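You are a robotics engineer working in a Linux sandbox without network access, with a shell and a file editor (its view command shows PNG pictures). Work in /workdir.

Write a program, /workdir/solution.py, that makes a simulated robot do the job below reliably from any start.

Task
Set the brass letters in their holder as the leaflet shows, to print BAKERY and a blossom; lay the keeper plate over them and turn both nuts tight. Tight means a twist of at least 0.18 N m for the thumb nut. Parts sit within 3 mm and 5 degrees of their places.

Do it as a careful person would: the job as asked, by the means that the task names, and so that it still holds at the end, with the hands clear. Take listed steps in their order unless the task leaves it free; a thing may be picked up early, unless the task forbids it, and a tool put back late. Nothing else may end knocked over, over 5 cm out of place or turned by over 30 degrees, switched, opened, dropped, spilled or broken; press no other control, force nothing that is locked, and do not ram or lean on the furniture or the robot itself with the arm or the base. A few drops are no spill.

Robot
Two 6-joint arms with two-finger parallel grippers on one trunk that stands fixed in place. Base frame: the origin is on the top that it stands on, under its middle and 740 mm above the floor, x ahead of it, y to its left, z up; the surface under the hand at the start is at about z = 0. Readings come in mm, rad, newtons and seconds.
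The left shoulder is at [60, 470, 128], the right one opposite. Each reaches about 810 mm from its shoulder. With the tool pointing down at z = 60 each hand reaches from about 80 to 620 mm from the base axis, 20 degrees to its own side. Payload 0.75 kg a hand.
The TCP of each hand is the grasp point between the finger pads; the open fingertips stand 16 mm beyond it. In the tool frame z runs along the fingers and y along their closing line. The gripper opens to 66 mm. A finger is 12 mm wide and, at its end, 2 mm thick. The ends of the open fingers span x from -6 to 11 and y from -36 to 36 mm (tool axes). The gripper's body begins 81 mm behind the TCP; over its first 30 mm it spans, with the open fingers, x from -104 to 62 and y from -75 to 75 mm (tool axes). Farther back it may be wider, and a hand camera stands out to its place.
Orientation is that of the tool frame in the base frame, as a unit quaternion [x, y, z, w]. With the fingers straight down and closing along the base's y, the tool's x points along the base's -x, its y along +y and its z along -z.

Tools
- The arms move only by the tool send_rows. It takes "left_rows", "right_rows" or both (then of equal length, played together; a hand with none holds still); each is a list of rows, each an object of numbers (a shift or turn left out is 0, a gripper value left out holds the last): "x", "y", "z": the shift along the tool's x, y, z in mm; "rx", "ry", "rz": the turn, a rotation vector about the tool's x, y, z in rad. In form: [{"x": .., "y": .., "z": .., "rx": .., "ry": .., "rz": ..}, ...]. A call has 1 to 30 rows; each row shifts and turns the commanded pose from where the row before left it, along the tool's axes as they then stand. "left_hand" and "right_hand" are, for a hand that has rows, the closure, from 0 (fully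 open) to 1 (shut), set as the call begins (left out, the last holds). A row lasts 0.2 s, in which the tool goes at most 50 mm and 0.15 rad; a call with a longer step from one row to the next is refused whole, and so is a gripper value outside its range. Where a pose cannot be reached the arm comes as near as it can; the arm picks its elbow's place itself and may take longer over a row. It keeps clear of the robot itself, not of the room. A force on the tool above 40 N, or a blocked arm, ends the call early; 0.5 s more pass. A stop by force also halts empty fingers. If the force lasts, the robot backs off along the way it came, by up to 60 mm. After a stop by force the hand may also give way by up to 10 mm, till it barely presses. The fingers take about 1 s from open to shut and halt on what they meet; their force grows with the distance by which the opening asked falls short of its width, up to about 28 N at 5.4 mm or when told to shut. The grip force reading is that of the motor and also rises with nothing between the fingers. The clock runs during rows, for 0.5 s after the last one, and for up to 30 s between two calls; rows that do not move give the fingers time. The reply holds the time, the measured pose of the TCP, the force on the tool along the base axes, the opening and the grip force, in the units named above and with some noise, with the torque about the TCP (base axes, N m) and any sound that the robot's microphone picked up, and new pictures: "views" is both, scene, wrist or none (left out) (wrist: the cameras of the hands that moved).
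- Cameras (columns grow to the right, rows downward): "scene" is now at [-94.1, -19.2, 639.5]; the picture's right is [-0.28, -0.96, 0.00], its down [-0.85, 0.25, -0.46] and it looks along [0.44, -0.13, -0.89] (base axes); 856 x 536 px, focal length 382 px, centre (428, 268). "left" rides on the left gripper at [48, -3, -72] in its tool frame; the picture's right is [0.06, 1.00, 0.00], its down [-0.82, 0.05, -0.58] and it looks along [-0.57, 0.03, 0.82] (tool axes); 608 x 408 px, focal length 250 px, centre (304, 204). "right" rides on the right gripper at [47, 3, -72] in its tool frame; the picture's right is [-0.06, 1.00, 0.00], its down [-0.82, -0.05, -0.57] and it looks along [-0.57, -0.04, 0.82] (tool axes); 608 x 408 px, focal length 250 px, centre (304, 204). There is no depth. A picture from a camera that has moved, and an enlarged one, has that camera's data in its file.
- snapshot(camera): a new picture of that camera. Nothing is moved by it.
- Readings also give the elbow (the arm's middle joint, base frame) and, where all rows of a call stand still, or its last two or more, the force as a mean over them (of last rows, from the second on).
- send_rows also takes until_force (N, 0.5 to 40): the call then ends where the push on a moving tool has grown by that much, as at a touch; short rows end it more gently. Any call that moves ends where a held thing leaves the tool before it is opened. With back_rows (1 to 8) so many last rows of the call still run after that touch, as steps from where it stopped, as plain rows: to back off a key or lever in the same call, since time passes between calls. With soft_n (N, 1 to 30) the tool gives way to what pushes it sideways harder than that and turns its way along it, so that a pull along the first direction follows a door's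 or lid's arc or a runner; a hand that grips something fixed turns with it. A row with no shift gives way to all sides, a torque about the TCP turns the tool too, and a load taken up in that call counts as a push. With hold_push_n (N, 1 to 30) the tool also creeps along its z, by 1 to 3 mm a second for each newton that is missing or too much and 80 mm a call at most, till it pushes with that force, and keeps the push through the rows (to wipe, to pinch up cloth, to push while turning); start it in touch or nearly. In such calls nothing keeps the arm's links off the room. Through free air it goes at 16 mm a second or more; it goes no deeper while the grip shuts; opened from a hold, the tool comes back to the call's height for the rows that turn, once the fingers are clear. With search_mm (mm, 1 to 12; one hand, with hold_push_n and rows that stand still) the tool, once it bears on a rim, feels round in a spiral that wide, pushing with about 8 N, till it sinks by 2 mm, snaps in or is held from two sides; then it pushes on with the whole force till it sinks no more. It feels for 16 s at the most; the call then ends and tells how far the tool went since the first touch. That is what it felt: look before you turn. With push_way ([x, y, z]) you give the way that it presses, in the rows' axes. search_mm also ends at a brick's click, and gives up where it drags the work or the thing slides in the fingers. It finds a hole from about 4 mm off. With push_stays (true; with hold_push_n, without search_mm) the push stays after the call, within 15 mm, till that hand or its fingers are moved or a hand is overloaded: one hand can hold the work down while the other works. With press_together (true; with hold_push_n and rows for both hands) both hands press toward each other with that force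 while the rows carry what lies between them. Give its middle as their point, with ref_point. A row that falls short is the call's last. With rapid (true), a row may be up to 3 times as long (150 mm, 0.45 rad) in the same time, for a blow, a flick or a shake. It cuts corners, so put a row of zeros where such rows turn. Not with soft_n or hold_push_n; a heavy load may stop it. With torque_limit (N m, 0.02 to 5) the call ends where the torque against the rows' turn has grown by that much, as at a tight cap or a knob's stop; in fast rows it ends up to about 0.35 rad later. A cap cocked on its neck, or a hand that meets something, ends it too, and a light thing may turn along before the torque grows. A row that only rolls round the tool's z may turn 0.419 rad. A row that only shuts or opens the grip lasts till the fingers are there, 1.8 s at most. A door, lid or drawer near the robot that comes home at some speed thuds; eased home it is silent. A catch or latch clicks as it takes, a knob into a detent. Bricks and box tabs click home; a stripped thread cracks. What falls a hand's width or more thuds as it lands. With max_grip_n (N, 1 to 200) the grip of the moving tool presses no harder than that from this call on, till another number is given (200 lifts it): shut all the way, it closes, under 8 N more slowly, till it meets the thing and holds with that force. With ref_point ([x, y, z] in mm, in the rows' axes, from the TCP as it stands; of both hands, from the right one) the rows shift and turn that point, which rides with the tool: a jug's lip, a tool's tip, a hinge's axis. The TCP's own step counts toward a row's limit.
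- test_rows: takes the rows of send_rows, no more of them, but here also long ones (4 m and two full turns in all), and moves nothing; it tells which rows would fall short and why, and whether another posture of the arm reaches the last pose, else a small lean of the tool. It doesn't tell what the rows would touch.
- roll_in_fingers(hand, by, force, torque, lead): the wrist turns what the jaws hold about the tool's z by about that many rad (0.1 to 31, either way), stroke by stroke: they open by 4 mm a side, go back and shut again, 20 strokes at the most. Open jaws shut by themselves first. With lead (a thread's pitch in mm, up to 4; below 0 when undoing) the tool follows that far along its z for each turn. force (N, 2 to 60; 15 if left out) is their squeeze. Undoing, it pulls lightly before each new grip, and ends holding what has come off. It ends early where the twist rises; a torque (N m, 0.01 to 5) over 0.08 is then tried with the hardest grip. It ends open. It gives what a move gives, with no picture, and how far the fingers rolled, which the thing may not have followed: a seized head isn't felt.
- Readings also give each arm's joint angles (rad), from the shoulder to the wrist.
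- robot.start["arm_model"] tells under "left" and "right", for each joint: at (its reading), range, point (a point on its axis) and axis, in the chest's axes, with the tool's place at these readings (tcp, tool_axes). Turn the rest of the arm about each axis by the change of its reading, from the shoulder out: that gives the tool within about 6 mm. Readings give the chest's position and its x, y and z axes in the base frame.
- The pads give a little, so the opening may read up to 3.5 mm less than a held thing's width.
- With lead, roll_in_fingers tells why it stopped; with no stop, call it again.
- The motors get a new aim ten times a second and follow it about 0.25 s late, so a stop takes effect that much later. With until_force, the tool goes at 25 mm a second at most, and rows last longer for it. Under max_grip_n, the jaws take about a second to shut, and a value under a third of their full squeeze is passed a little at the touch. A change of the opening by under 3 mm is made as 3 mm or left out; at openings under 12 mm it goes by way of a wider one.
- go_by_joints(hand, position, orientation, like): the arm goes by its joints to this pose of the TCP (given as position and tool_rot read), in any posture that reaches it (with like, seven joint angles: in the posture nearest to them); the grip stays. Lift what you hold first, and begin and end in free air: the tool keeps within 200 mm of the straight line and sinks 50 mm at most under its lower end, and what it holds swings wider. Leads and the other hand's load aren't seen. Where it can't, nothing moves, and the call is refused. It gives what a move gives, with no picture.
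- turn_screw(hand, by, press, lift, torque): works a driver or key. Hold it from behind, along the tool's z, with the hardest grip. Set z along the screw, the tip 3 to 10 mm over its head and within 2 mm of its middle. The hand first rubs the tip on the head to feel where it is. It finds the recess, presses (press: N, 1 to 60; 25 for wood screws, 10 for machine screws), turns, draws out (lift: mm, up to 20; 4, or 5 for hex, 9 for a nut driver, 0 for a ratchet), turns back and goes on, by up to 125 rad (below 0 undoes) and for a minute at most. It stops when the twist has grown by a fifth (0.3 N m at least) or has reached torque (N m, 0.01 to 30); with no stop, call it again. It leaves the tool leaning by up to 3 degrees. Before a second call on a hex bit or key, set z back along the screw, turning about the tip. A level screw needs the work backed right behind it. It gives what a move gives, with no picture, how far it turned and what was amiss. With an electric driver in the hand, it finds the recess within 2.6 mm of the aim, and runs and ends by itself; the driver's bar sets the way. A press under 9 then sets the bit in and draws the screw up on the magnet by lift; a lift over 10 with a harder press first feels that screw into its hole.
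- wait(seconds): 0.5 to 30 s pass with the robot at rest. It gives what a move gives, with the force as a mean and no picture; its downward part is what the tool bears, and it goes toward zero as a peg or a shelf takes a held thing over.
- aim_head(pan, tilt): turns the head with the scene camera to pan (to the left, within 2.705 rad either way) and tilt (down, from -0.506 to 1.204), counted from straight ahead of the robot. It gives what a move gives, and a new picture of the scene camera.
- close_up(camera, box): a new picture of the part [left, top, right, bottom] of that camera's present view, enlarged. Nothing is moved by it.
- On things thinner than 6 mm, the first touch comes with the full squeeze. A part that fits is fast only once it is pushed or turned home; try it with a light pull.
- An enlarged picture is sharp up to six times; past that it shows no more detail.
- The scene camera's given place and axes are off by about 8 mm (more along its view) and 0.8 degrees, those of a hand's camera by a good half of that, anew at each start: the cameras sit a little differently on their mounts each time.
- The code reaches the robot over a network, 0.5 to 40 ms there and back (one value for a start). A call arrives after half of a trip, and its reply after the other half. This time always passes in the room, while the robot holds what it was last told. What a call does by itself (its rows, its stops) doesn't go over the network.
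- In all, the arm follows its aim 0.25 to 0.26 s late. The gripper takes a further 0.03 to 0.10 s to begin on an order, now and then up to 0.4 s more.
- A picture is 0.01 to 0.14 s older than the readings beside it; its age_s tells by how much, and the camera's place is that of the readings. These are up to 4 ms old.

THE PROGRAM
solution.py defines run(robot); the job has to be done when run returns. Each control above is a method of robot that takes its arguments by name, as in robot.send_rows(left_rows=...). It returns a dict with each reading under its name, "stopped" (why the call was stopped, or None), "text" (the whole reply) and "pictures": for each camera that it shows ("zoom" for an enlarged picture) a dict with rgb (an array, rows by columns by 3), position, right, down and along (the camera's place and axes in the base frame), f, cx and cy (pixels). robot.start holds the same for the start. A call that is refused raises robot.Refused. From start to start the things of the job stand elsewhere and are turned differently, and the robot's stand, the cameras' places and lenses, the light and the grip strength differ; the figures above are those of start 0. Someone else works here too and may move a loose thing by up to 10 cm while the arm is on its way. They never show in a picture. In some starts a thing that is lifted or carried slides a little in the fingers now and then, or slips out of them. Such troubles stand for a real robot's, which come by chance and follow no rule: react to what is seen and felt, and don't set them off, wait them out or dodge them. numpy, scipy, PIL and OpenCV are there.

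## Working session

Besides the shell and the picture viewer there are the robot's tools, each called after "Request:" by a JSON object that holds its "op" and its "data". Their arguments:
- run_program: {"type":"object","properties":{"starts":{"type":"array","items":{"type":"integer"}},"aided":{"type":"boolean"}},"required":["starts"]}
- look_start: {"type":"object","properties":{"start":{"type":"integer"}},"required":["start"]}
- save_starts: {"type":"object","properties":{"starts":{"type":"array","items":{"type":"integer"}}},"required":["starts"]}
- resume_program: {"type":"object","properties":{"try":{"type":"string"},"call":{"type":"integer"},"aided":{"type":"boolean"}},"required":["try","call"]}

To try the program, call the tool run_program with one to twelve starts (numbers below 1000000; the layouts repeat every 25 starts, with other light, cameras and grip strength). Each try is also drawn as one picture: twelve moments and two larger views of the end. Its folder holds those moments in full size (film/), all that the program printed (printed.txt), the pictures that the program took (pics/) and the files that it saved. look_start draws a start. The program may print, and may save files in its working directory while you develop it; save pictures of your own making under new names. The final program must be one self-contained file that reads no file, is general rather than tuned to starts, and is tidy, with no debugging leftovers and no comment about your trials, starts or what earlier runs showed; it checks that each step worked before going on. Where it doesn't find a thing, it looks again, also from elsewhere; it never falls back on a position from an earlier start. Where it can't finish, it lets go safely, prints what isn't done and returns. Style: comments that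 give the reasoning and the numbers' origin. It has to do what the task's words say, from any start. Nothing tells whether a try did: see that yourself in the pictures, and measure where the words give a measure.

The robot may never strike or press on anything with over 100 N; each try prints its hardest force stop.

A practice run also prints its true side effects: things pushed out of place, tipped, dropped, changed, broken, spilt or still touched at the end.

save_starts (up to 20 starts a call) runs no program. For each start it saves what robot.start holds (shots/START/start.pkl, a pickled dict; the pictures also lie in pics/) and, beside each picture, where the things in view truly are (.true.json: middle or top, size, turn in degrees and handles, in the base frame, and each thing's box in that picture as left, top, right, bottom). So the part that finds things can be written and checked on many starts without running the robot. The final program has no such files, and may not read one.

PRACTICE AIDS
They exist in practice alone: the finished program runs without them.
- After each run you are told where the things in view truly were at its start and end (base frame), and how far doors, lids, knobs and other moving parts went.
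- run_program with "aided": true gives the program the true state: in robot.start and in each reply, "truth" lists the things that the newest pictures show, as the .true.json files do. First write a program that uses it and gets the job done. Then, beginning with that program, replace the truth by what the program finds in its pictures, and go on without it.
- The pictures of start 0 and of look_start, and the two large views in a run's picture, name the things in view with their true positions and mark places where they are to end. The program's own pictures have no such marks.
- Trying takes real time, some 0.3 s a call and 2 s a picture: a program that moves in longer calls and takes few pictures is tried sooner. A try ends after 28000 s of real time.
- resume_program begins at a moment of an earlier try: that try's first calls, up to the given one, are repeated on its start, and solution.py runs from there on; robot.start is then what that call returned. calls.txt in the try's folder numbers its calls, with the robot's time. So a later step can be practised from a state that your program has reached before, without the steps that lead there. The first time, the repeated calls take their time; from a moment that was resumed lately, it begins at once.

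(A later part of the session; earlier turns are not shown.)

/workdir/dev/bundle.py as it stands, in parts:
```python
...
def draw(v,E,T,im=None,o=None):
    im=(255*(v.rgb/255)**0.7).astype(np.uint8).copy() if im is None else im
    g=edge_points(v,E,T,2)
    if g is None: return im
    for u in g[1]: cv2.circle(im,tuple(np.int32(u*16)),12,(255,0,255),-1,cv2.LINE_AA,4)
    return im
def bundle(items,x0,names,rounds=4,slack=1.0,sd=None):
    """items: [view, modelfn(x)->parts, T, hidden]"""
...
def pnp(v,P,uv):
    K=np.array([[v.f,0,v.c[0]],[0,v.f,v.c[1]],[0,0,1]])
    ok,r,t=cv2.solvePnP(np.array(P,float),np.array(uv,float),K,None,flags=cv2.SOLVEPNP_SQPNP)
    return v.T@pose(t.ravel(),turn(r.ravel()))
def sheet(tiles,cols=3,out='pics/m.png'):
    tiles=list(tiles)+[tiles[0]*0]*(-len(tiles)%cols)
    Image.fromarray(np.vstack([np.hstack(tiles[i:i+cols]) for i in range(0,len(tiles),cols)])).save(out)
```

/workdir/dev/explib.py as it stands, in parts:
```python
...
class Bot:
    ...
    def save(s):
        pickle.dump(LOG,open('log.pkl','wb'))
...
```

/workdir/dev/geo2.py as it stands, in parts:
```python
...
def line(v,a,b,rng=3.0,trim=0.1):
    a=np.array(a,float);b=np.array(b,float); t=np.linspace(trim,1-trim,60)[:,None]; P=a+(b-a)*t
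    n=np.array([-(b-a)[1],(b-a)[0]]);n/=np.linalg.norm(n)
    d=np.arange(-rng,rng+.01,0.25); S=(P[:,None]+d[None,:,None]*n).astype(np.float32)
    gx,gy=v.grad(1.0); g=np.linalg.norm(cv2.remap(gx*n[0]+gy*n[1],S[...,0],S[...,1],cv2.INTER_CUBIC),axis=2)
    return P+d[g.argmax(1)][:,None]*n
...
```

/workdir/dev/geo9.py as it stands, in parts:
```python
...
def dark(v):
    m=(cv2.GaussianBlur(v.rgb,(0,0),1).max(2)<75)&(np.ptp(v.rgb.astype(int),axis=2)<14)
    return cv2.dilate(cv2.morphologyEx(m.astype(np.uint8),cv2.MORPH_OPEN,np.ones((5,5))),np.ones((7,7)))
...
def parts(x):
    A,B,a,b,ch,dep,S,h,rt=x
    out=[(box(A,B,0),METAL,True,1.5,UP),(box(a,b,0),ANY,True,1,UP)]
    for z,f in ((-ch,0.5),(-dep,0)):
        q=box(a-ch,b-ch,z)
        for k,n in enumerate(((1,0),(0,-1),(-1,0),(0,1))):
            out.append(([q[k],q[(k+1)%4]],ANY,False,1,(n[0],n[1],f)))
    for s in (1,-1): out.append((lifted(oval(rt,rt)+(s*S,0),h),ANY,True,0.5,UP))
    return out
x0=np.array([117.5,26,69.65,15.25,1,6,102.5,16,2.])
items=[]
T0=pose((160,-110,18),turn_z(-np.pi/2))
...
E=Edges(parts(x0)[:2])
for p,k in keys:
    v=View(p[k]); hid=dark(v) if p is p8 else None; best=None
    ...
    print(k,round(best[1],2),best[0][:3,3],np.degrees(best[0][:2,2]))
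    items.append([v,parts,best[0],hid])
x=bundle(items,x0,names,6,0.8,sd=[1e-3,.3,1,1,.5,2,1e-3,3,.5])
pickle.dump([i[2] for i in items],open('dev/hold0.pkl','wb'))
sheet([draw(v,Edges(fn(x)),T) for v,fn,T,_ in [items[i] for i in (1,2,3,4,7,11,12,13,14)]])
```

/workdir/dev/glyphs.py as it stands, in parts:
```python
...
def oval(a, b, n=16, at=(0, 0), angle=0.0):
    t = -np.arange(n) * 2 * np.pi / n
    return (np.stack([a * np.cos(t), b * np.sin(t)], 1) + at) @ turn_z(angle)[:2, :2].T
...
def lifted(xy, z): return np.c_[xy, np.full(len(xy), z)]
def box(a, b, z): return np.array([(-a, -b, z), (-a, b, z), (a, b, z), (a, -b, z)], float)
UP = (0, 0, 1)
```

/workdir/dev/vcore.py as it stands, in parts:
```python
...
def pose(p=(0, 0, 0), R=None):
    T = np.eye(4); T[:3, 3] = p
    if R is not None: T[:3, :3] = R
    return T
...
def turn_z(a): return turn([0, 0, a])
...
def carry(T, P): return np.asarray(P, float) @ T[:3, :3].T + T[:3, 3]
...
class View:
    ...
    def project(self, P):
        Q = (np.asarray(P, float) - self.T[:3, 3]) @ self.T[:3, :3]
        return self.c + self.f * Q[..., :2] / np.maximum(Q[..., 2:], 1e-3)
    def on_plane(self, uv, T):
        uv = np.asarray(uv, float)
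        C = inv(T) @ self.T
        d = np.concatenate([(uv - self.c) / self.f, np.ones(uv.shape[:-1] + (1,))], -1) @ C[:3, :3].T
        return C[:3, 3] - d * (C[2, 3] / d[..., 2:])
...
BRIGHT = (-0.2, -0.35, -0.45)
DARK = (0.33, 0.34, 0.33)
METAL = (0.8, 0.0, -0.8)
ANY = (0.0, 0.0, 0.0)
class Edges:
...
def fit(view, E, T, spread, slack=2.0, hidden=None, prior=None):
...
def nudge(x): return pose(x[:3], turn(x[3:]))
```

View /workdir/pics/m.png

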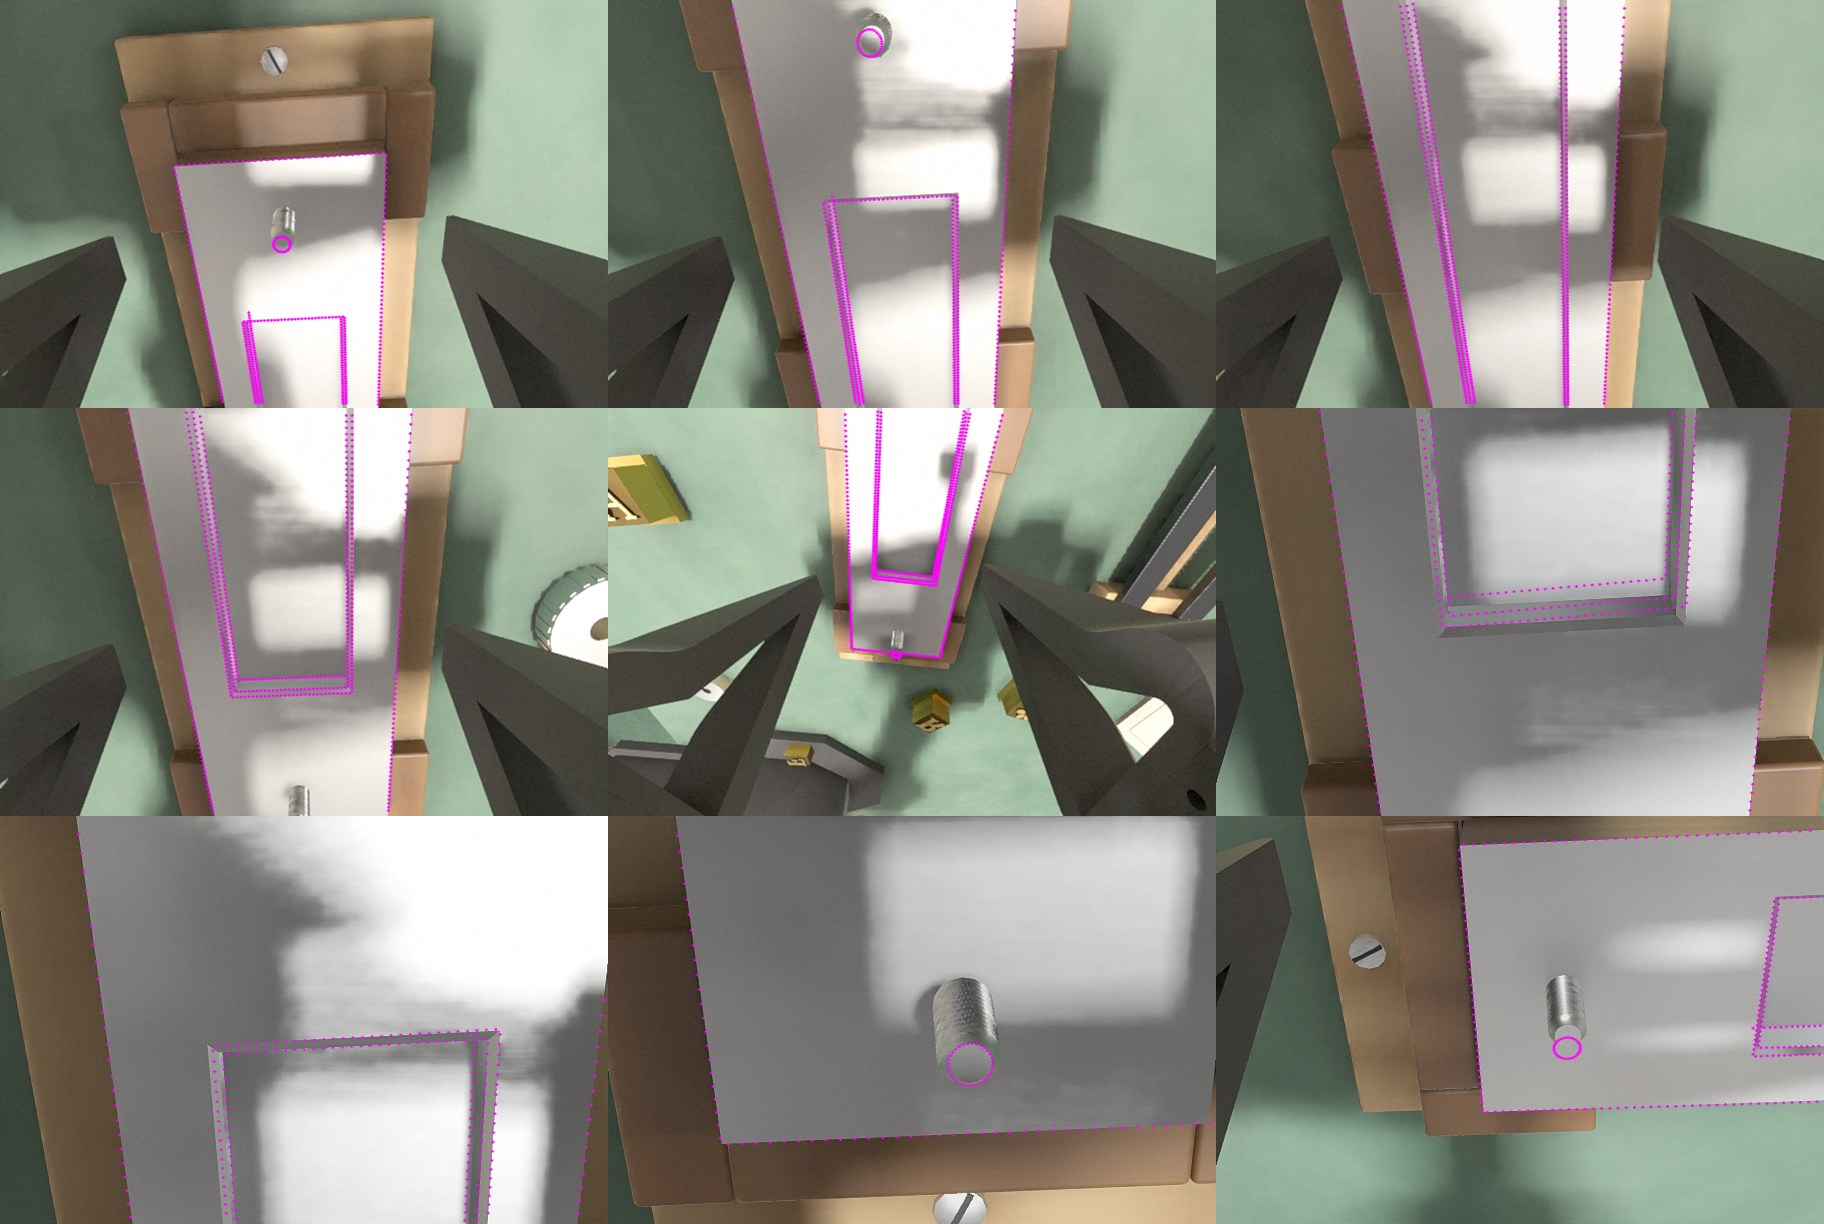

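```bash
cd /workdir; sed -i 's/x0=np.array(\[117.5,26,69.65,15.25,1,6,102.5,16,2.\])/x0=np.array([117.5,26,69.65,15.3,1.2,4.2,102.5,14,1.8])/' dev/geo9.py; sed -i "s/keys=\[(p8,k) for k in \['hold0z'.*/keys=[(p8,k) for k in ['hold0z','hold1z','hold2z','hold3z','hold4z','hold2','holdb0','holdb1','holdb2','holdb3','holdb4']]+[(p7,k) for k in ('pend','pend2','stud','stud2','pside')]/" dev/geo9.py
python3 - <<'E'
s=open('/workdir/dev/geo9.py').read()
s=s.replace("    items.append([v,parts,best[0],hid])","""    T=best[0]
    if k=='pend': T=fit(v,Edges(parts(x0)),pnp(v,[(-69.65,15.3,0),(-69.65,-15.3,0),(-30,26,0),(-30,-26,0)],[(0,0)]*4) if 0 else T@pose((-2,0,2)),[10,10,10,.05,.05,.05],2,prior=T0)[0]
    items.append([v,parts,T,hid])""").replace("bundle(items,x0,names,6","bundle(items,x0,names,10").replace("(1,2,3,4,7,11,12,13,14)","(1,2,15,4,7,11,12,13,14)")
open('/workdir/dev/geo9.py','w').write(s)
E
python3 dev/geo9.py | tail -5
```

```text
A=117.500 B=26.230 a=69.146 b=15.483 ch=1.353 dep=5.321 S=102.499 h=13.617 rt=2.029 [0.96 0.91 0.84 0.82 0.73 0.83 0.89 0.89 0.86 0.76 0.78 0.61 0.66 0.97 0.68 0.5 ]
A=117.500 B=26.228 a=69.146 b=15.484 ch=1.362 dep=5.295 S=102.500 h=13.602 rt=2.030 [0.96 0.89 0.84 0.81 0.72 0.83 0.89 0.89 0.86 0.76 0.78 0.63 0.66 0.97 0.66 0.5 ]
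A=117.500 B=26.227 a=69.145 b=15.485 ch=1.369 dep=5.241 S=102.499 h=13.588 rt=2.030 [0.95 0.88 0.84 0.81 0.73 0.82 0.89 0.89 0.86 0.76 0.78 0.63 0.66 0.97 0.64 0.5 ]
A=117.500 B=26.224 a=69.150 b=15.485 ch=1.375 dep=5.216 S=102.500 h=13.580 rt=2.031 [0.95 0.88 0.83 0.81 0.73 0.82 0.89 0.89 0.85 0.76 0.79 0.63 0.67 0.97 0.62 0.5 ]
sd [0.   0.02 0.03 0.01 0.01 0.05 0.   0.05 0.01]
```

View /workdir/pics/m.png

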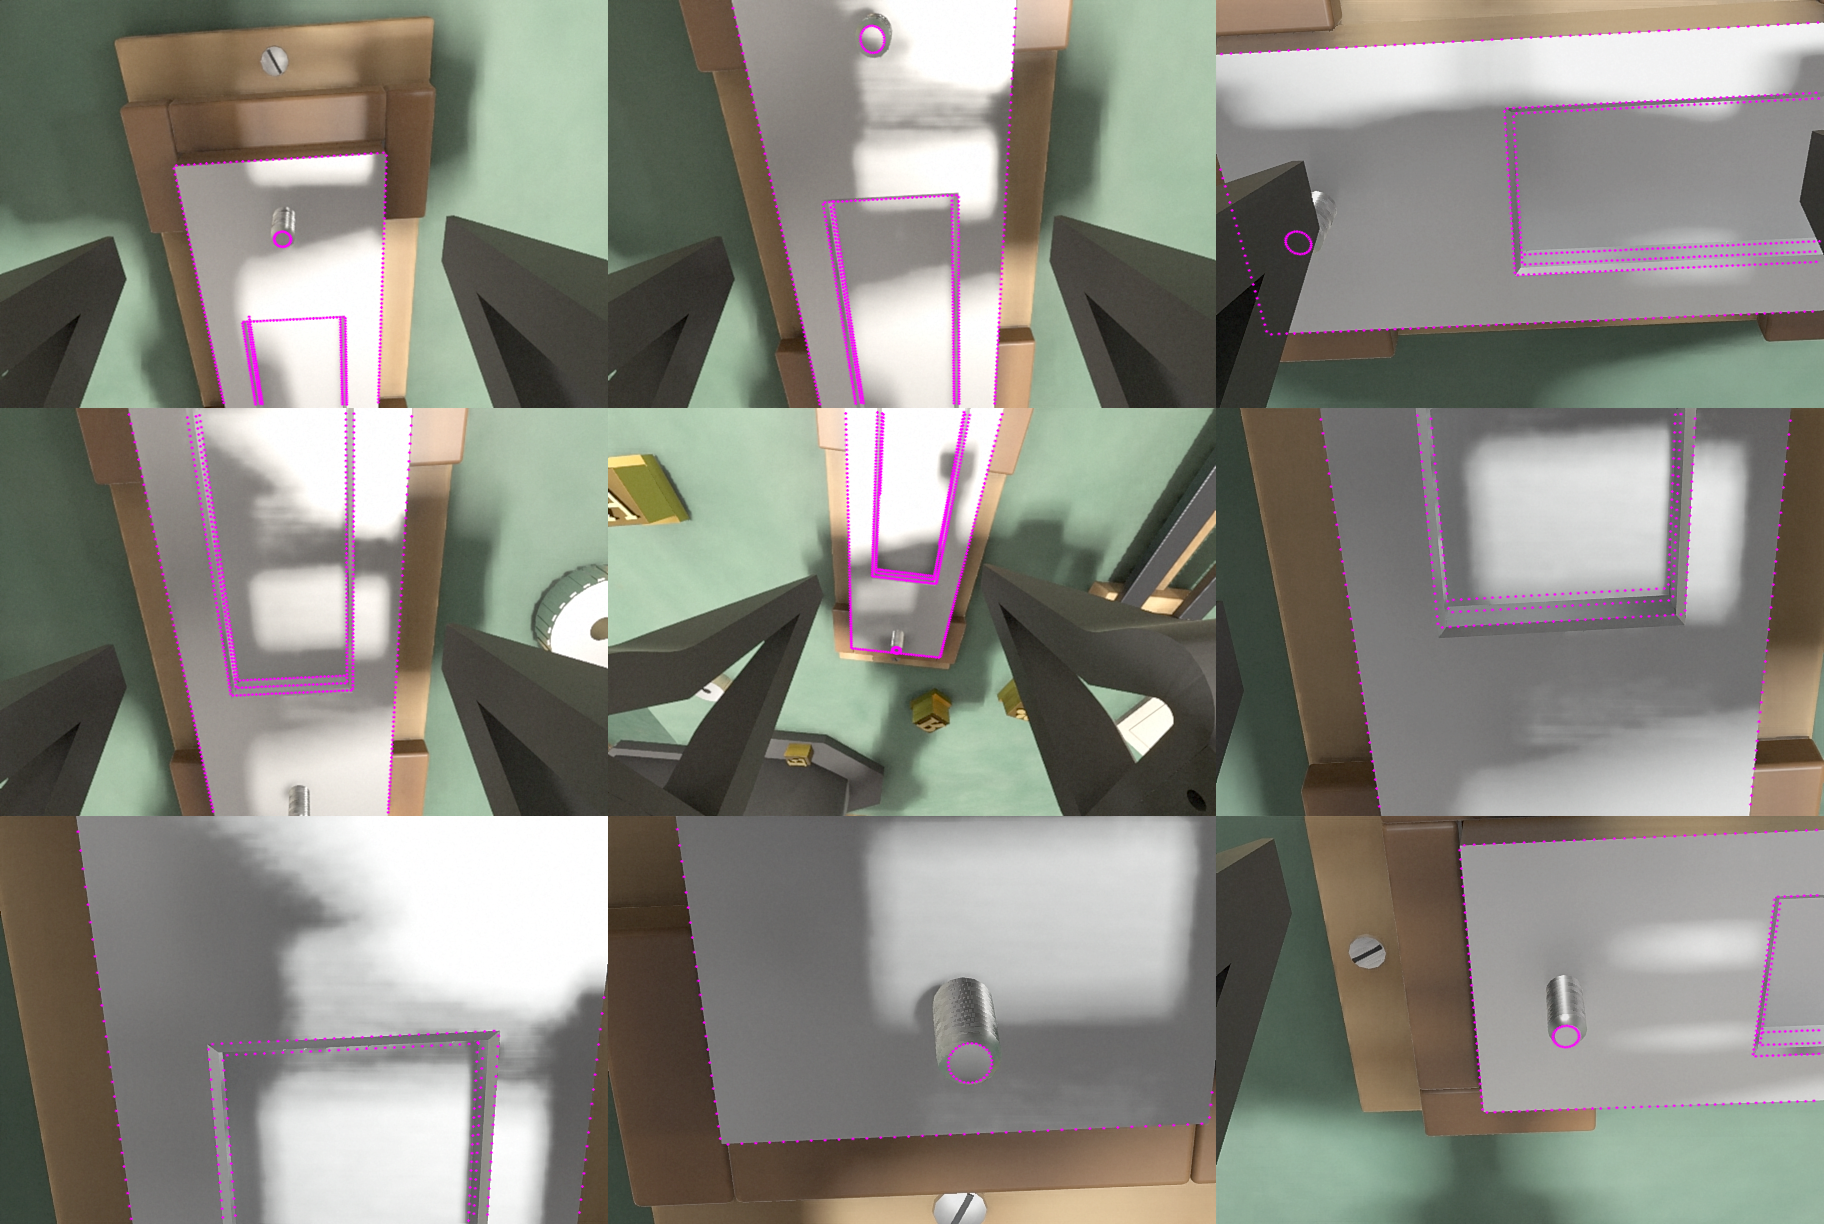

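```bash
cd /workdir; cat > /tmp/a.py <<'E'
import pickle,numpy as np,cv2
from PIL import Image
p7=pickle.load(open('runs/007_start10/pics.pkl','rb'))
def crop(k,x,y,w=100,s=5):
    im=p7[k]['rgb'][y:y+w,x:x+w].astype(float); lo,hi=np.percentile(im,[1,99]); im=np.clip((im-lo)/(hi-lo),0,1)**0.8*255
    im=cv2.resize(im.astype(np.uint8),None,fx=s,fy=s,interpolation=cv2.INTER_CUBIC)
    for a in range(0,w,10):
        cv2.line(im,(a*s,0),(a*s,8),(255,0,0)); cv2.line(im,(0,a*s),(8,a*s),(255,0,0))
        if a%20==0: cv2.putText(im,str(x+a),(a*s,22),0,.4,(255,0,0)); cv2.putText(im,str(y+a),(10,a*s+4+20*(a==0)),0,.4,(255,255,0))
    return im
t=[crop('pend',190,150),crop('pend',410,140),crop('pend2',180,200),crop('pend2',430,180),crop('pside',270,80),crop('pside',270,200)]
Image.fromarray(np.vstack([np.hstack(t[:3]),np.hstack(t[3:])])).save('pics/m.png')
E
python3 /tmp/a.py
```

```text
(no output)
```

View /workdir/pics/m.png

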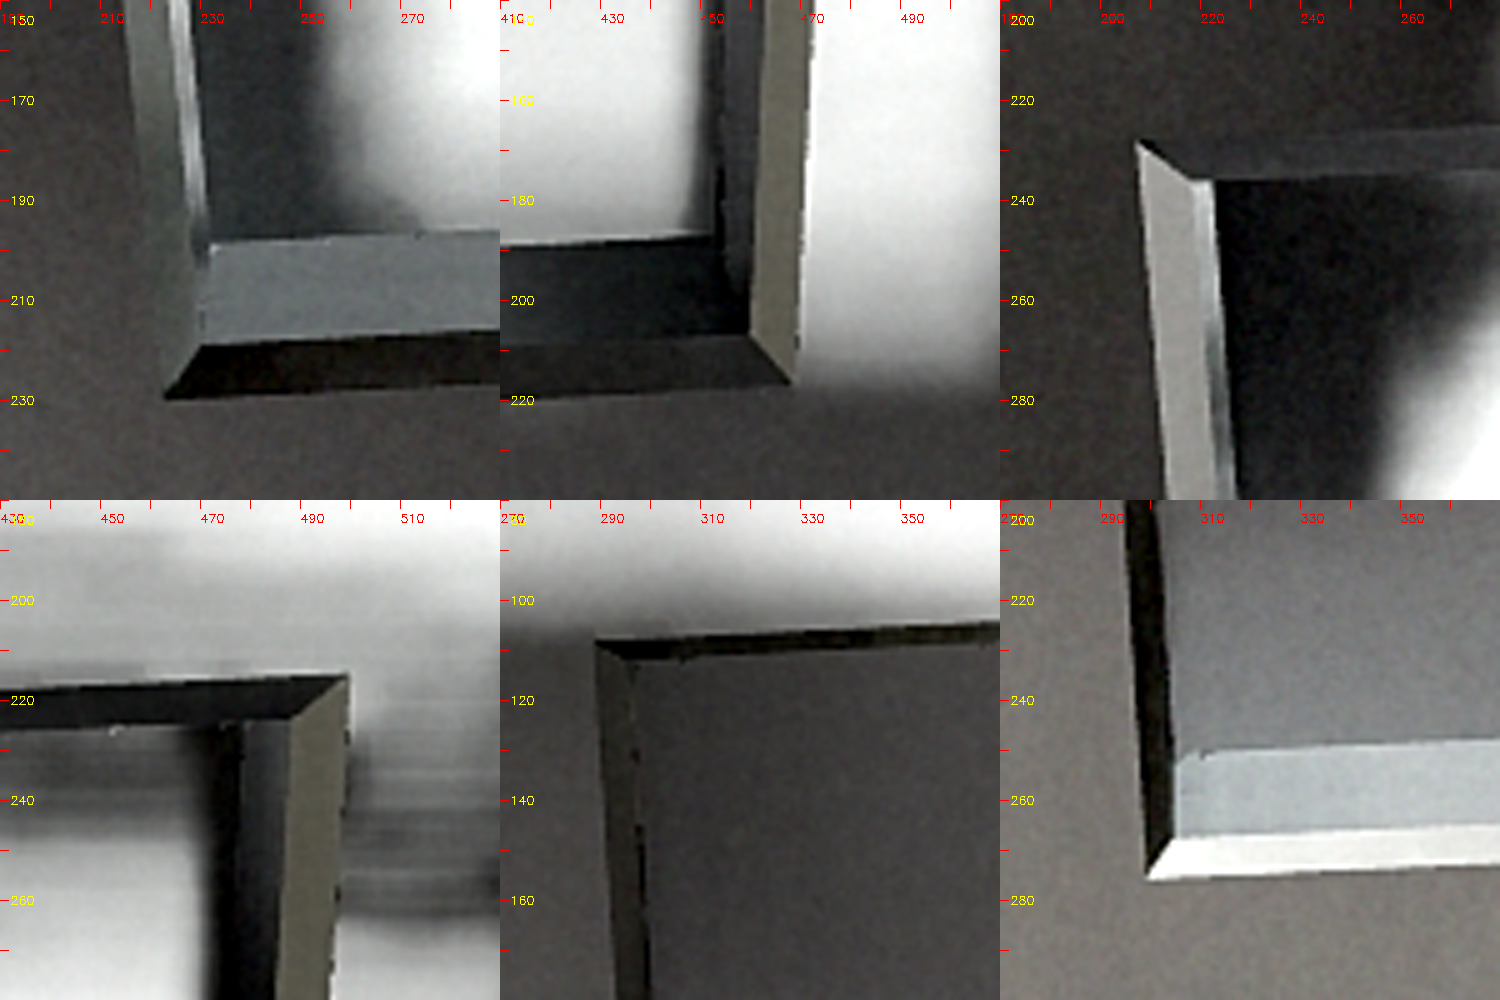

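```bash
cd /workdir; cat > dev/geo10.py <<'E'
exec(open('dev/bundle.py').read())
from scipy.optimize import least_squares
p7=pickle.load(open('runs/007_start10/pics.pkl','rb')); p8=pickle.load(open('runs/008_start35/pics.pkl','rb'))
Ts=pickle.load(open('dev/hold0.pkl','rb')); T0={'pend':Ts[11],'pend2':Ts[12],'pside':Ts[15]}
obs={'pend':[(0,222.6,230),(1,230.2,219),(2,231.6,198.6),(0,469,217.2),(1,459.8,206.8),(2,452.8,186.8)],
'pend2':[(0,207.4,228),(1,218.6,236.2),(0,500,214.6),(1,488,223.2)],'pside':[(0,289.2,108),(1,296.8,112),(0,299.2,276),(1,304.8,267.6),(2,305.2,251.4)]}
V={k:View(p7[k]) for k in obs}; outer={}
for k in obs:
    T,q,o=fit(V[k],Edges([(box(117.5,26,0),METAL,True,1.5,UP)]),T0[k],[10,10,10,.05,.05,.05],0.5); outer[k]=o['pts'][o['hit']>0.6]
def res(x):
    b,ch,cv,dep=x[:4]; r=[]
    for j,k in enumerate(obs):
        T=T0[k]@nudge(x[4+6*j:10+6*j])
        for lv,u,v in obs[k]:
            s=np.sign(V[k].on_plane([u,v],T0[k])[:2]); P=[s[0]*(69.5-ch*(lv>0)),s[1]*(b-ch*(lv>0)),(0,-cv,-dep)[lv]]
            r+=list(V[k].project(carry(T,P))-[u-.5,v-.5])
        Q=V[k].on_plane(outer[k],T); Q=Q[np.abs(V[k].on_plane(outer[k],T0[k])[:,0])<115]; r+=list((np.abs(Q[:,1])-26)*3)
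        r+=list(x[7+6*j:10+6*j]*10)
    return np.array(r)
s=least_squares(res,np.r_[15.3,1,1,5,np.zeros(18)]); print(s.x[:4],s.x[4:].reshape(3,6),np.std(s.fun))
Ts[11],Ts[12],Ts[15]=[T0[k]@nudge(s.x[4+6*j:10+6*j]) for j,k in enumerate(obs)]
for i in (11,12,15): print(Ts[i][:3,3],np.degrees(Ts[i][:2,2]))
pickle.dump(Ts,open('dev/hold1.pkl','wb'))
E
python3 dev/geo10.py
```

```text
[15.45  1.02  1.01  7.29] [[-0.68  0.06  0.61 -0.    0.   -0.  ]
 [-0.16  0.03  0.17  0.01 -0.01 -0.  ]
 [-0.53 -0.44  1.04 -0.   -0.   -0.  ]] 0.10875526882844559
[ 153.91 -106.75   15.17] [-1.01 -0.61]
[ 155.96 -107.4    16.11] [-0.81 -0.37]
[ 160.74 -102.05   15.85] [-1.6  -0.07]
```

```bash
cd /workdir; python3 - <<'E'
s=open('/workdir/dev/geo9.py').read()
s=s.replace("x0=np.array([117.5,26,69.65,15.3,1.2,4.2,102.5,14,1.8])","x0=np.array([117.5,26.1,69.4,15.45,1.0,7.2,102.5,13.7,2.0])")
a=s.index("for p,k in keys:"); b=s.index("x=bundle")
s=s[:a]+"""Ts=pickle.load(open('dev/hold1.pkl','rb'))
for (p,k),T in zip(keys,Ts):
    v=View(p[k]); items.append([v,parts,T,dark(v) if p is p8 else None])
import glob,json
"""+s[b:].replace("names,10,0.8","names,8,0.3").replace("pickle.dump","#")
s=s.replace("sd=[1e-3,.3,1,1,.5,2,1e-3,3,.5]","sd=[1e-3,.3,1,1,.5,2,1,3,.5]").replace("ANY,True,1,UP","ANY,True,0.93,UP").replace("ANY,False,1,","ANY,False,0.93,")
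open('/workdir/dev/geo9b.py','w').write(s)
E
python3 dev/geo9b.py | tail -4; cat shots/0/pics/000_scene.true.json | head -c 3000
```

```text
A=117.500 B=26.324 a=69.324 b=15.572 ch=1.029 dep=7.290 S=102.194 h=13.112 rt=2.047 [0.93 0.92 0.92 0.91 0.8  0.79 0.97 0.83 0.78 0.81 0.85 0.86 0.83 0.97 0.81 0.8 ]
A=117.500 B=26.324 a=69.327 b=15.573 ch=1.029 dep=7.292 S=102.194 h=13.108 rt=2.047 [0.93 0.92 0.92 0.92 0.8  0.79 0.97 0.83 0.78 0.81 0.85 0.86 0.84 0.96 0.81 0.8 ]
A=117.500 B=26.324 a=69.328 b=15.573 ch=1.029 dep=7.293 S=102.194 h=13.106 rt=2.047 [0.93 0.92 0.92 0.9  0.8  0.79 0.97 0.83 0.78 0.81 0.85 0.86 0.84 0.96 0.81 0.8 ]
sd [0.   0.02 0.03 0.01 0.   0.03 0.02 0.04 0.01]
{"time_s": 0.0, "things": [{"name": "letter b block", "centre": [324.0, 171.0, 12.0], "size": [18.0, 28.0, 23.0], "yaw": 20.0, "tilt": 0, "foot_top_z": [0.0, 23.0], "box": [269, 249, 288, 268]}, {"name": "letter a block", "centre": [-9.0, -131.0, 12.0], "size": [20.0, 28.0, 23.0], "yaw": 118.0, "tilt": 0, "foot_top_z": [0.0, 23.0], "box": [476, 379, 497, 401]}, {"name": "letter k block", "centre": [179.0, 214.0, 12.0], "size": [21.0, 28.0, 23.0], "yaw": -90.0, "tilt": 0, "foot_top_z": [0.0, 23.0], "box": [251, 326, 269, 346]}, {"name": "letter e block", "centre": [277.0, 20.0, 12.0], "size": [17.0, 28.0, 23.0], "yaw": -103.0, "tilt": 0, "foot_top_z": [0.0, 23.0], "box": [355, 252, 366, 269]}, {"name": "letter r block", "centre": [223.0, -477.0, 12.0], "size": [20.0, 28.0, 23.0], "yaw": 126.0, "tilt": 0, "foot_top_z": [0.0, 23.0], "box": [603, 215, 624, 234]}, {"name": "letter y block", "centre": [154.0, 119.0, 12.0], "size": [20.0, 28.0, 23.0], "yaw": -99.0, "tilt": 0, "foot_top_z": [0.0, 23.0], "box": [309, 326, 324, 345]}, {"name": "blossom block", "centre": [201.0, -341.0, 12.0], "size": [20.0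, 28.0, 23.0], "yaw": -2.0, "tilt": 0, "foot_top_z": [0.0, 23.0], "box": [544, 241, 563, 258]}, {"name": "keeper plate", "centre": [255.0, -193.0, 17.0], "size": [235.0, 48.0, 5.0], "yaw": -91.0, "tilt": 0, "foot_top_z": [14.0, 19.0], "box": [409, 219, 534, 267]}, {"name": "thumb nut", "centre": [101.0, 333.0, 5.0], "size": [26.0, 26.0, 10.0], "yaw": 2.0, "tilt": 0, "foot_top_z": [0.0, 11.0], "box": [178, 392, 198, 410]}, {"name": "thumb nut", "centre": [288.0, -357.0, 5.0], "size": [26.0, 26.0, 10.0], "yaw": 45.0, "tilt": 0, "foot_top_z": [0.0, 11.0], "box": [536, 207, 551, 220]}, {"name": "leaflet", "centre": [478.0, -164.0, 133.0], "size": [420.0, 193.0, 265.0], "yaw": -102.0, "tilt": 0, "foot_top_z": [0.0, 265.0], "box": [303, 26, 547, 206]}, {"name": "keeper rest", "centre": [255.0, -193.0, 7.0], "size": [150.0, 56.0, 14.0], "yaw": -91.0, "tilt": 0, "foot_top_z": [0.0, 14.0], "box": [431, 223, 514, 267]}, {"name": "type holder", "centre": [160.0, -110.0, 20.0], "size": [235.0, 52.0, 28.0], "yaw": -90.0, "tilt": 0, "foot_top_z": [6.0, 34.0], "box": [376, 268, 512, 328]}, {"name": "letter p block", "centre": [70.0, 80.0, 12.0], "size": [17.0, 28.0, 23.0], "yaw": -86.0, "tilt": 0, "foot_top_z": [0.0, 23.0], "box": [340, 367, 356, 387]}, {"name": "letter f block", "centre": [80.0, -380.0, 12.0], "size": [16.0, 28.0, 23.0], "yaw": -85.0, "tilt": 0, "foot_top_z": [0.0, 23.0], "box": [596, 292, 613, 308]}, {"name": "gold foil reel", "centre": [560.0, -440.0, 50.0], "size": [54.0, 54.0, 100.0], "yaw": 90.0, "tilt": 0, "foot_top_z": [0.0, 100.0], "box": [538, 72, 553, 123]}]}
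```

View /workdir/pics/m.png

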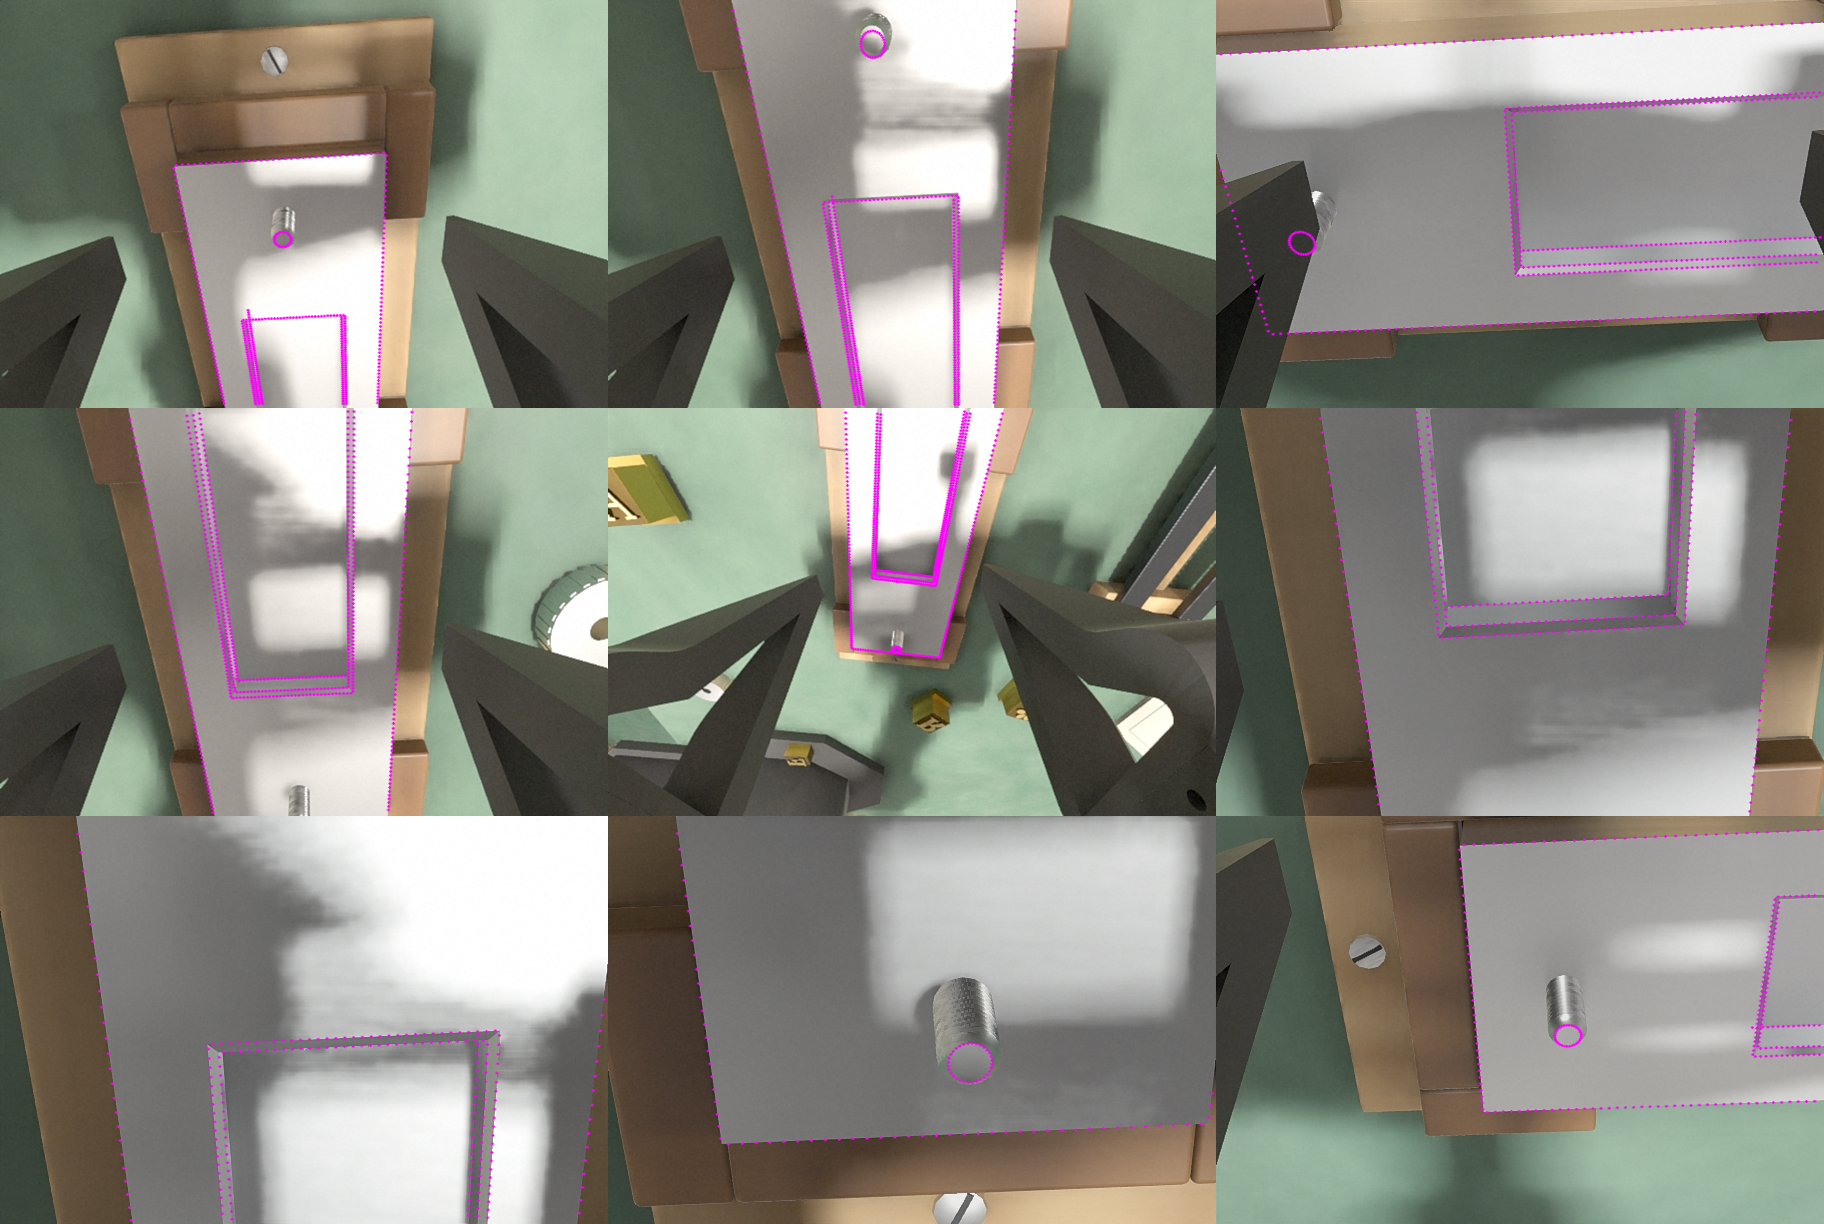

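```bash
cd /workdir
python3 - <<'E'
import pickle
d=pickle.load(open('shots/0/start.pkl','rb'))
print({k:(v if k not in('pictures','text','truth') else '..') for k,v in d.items()})
E
cat > dev/geo11.py <<'E'
exec(open('dev/bundle.py').read())
import json
p7=pickle.load(open('runs/007_start10/pics.pkl','rb')); p8=pickle.load(open('runs/008_start35/pics.pkl','rb'))
names=['A','B','a','b','S','r']
def parts(x):
    A,B,a,b,S,r=x
    out=[(box(A,B,0),DARK,True,1.47,UP),(box(a,b,0)[::-1],DARK,True,1.47,UP)]
    for s in (1,-1): out.append((lifted(oval(r,r)+(s*S,0),0),ANY,True,0.7,UP))
    return out
x0=np.array([117.4,24,70,12,102.2,4]); T0=pose((293,-114,19),turn_z(np.radians(-89))); items=[]
for k in ('keep0','keep1','keep2','keep3'):
    v=View(p8[k]); best=None
    for dx in (-6,0,6):
        for dy in (-6,0,6):
            r=fit(v,Edges(parts(x0)),T0@pose((dx,dy,0)),[10,10,10,.05,.05,.05],3,prior=T0)
            if best is None or r[1]>best[1]: best=r
    print(k,round(best[1],2),best[0][:3,3],np.degrees(best[0][:2,2])); items.append([v,parts,best[0],None])
x=bundle(items,x0,names,5,0.5,sd=[1e-3,1e-3,1,1,1,1])
t=[draw(v,Edges(fn(x)),T) for v,fn,T,_ in items]
names=['R','r']
def nparts(x): return [(lifted(oval(x[0],x[0],24),0),ANY,True,1.1,UP),(lifted(oval(x[1],x[1],16)[::-1],0),BRIGHT,True,0.7,UP)]
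items=[]
for p,k,c in ((p8,'nut0',(279,262)),(p8,'nut1',(275,277)),(p7,'nut',(360,230)),(p7,'nut2',None)):
    v=View(p[k])
    if c is None: t.append(v.rgb); continue
    P=v.on_plane(c,pose((0,0,10))); T=pose((P[0],P[1],10)); T,q,o=fit(v,Edges(nparts([12.5,3.3])),T,[5,5,5,.03,.03,.001],1); print(q,T[:3,3]); items.append([v,nparts,T,None])
x=bundle(items,[12.5,3.3],names,3,0.3,sd=[1e-3,1])
sheet(t+[draw(v,Edges(fn(x)),T) for v,fn,T,_ in items])
E
python3 dev/geo11.py
```

```text
{'stopped': None, 'text': '..', 't': 0.0, 'left_position': [349.0, 46.7, 213.8], 'left_tool_rot': [0.005, 1.0, 0.01, -0.007], 'left_ft_force': [1.5, -1.3, 0.2], 'left_torque': [0.03, -0.02, 0.01], 'left_gripper_width': 66.1, 'left_finger_force': 0.1, 'left_joint angles': [0.972, 0.648, 0.0, 0.644, 0.002, 1.873, 0.963], 'left_elbow': [189.0, 281.1, 331.0], 'right_position': [312.1, -165.2, 237.6], 'right_tool_rot': [-0.002, 1.0, -0.007, -0.006], 'right_ft_force': [0.7, -0.4, 0.5], 'right_torque': [0.02, -0.01, -0.04], 'right_gripper_width': 66.1, 'right_finger_force': 0.2, 'right_joint angles': [0.88, 0.138, 0.0, 1.365, 0.0, 1.658, 0.876], 'right_elbow': [124.0, -393.1, 416.8], 'chest position': [0.1, -0.0, 128.2], 'chest axes': [[1.0, 0.0, 0.0], [0.0, 1.0, 0.0], [0.0, 0.0, 1.0]], 'head pan, tilt': [-0.284, 1.089], 'pictures': '..', 'arm_model': {'left': {'at': [0.97162, 0.64839, 0.0, 0.64455, 0.0014, 1.87221, 0.9629], 'range': [[-3.05433, 3.05433], [-1.81514, 1.22173], [0.0, 0.0], [0.03491, 3.10669], [-3.05433, 3.05433], [-1.8326, 2.19911], [-3.05433, 3.05433]], 'point': [[60.0, 470.0, -48.0], [60.0, 470.0, 0.0], [60.0, 470.0, 0.0], [189.0, 281.2, 203.2], [297.4, 122.4, 258.1], [351.7, 43.0, 285.5], [350.2, 44.9, 180.8]], 'axis': [[0.0, 0.0, -1.0], [0.8258, 0.564, 0.0], [0.0, 0.0, 0.0], [0.8258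, 0.564, 0.0], [-0.5424, 0.7941, -0.2743], [0.826, 0.5637, -0.0013], [0.0143, -0.0186, 0.9997]], 'slides': [False, False, False, False, False, False, False], 'tcp': [348.9, 46.7, 85.8], 'tool_axes': [[-0.9999, 0.0081, 0.0136], [0.0083, 0.9998, 0.0185], [-0.0135, 0.0186, -0.9997]]}, 'right': {'at': [0.87982, 0.13771, 0.0, 1.36537, 0.00087, 1.65824, 0.87546], 'range': [[-3.05433, 3.05433], [-1.81514, 1.22173], [0.0, 0.0], [0.03491, 3.10669], [-3.05433, 3.05433], [-1.8326, 2.19911], [-3.05433, 3.05433]], 'point': [[60.0, -470.0, -48.0], [60.0, -470.0, 0.0], [60.0, -470.0, 0.0], [123.8, -392.8, 289.0], [251.0, -239.0, 302.5], [314.6, -162.1, 309.3], [313.2, -163.7, 204.6]], 'axis': [[0.0, 0.0, 1.0], [-0.7706, 0.6373, 0.0], [0.0, 0.0, 0.0], [-0.7706, 0.6373, 0.0], [0.6358, 0.7688, 0.0677], [-0.7706, 0.6373, 0.0008], [-0.0132, -0.0147, -0.9998]], 'slides': [False, False, False, False, False, False, False], 'tcp': [312.0, -165.1, 109.6], 'tool_axes': [[-0.9999, -0.0034, 0.0125], [-0.0036, 0.9999, -0.0147], [-0.0124, -0.0147, -0.9998]]}}}
keep0 0.6 [ 298.29 -110.85   14.43] [-0.06 -2.  ]
keep1 0.55 [ 299.01 -110.86    9.08] [ 0.74 -3.89]
keep2 0.62 [ 298.56 -109.7    16.22] [ 0.58 -0.41]
keep3 0.59 [ 298.07 -117.38   14.32] [2.25 1.36]
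A=117.400 B=24.000 a=68.268 b=11.829 S=101.939 r=4.053 [0.6  0.55 0.62 0.57]
A=117.400 B=24.000 a=68.374 b=11.826 S=101.956 r=4.061 [0.62 0.6  0.71 0.66]
A=117.400 B=24.000 a=68.426 b=11.821 S=101.950 r=4.067 [0.62 0.59 0.72 0.65]
A=117.400 B=24.000 a=68.463 b=11.817 S=101.952 r=4.073 [0.61 0.59 0.71 0.66]
A=117.400 B=24.000 a=68.480 b=11.812 S=101.948 r=4.075 [0.61 0.59 0.72 0.66]
sd [0.   0.   0.08 0.03 0.05 0.02]
0.9519230769230769 [  21.27 -297.56   14.06]
0.8173076923076923 [  20.86 -295.51   13.12]
0.5673076923076923 [  12.48 -298.53   13.18]
R=12.500 r=3.203 [0.9  0.8  0.71]
R=12.500 r=3.189 [0.97 0.88 0.77]
R=12.500 r=3.188 [0.97 0.89 0.82]
sd [0.   0.01]
```

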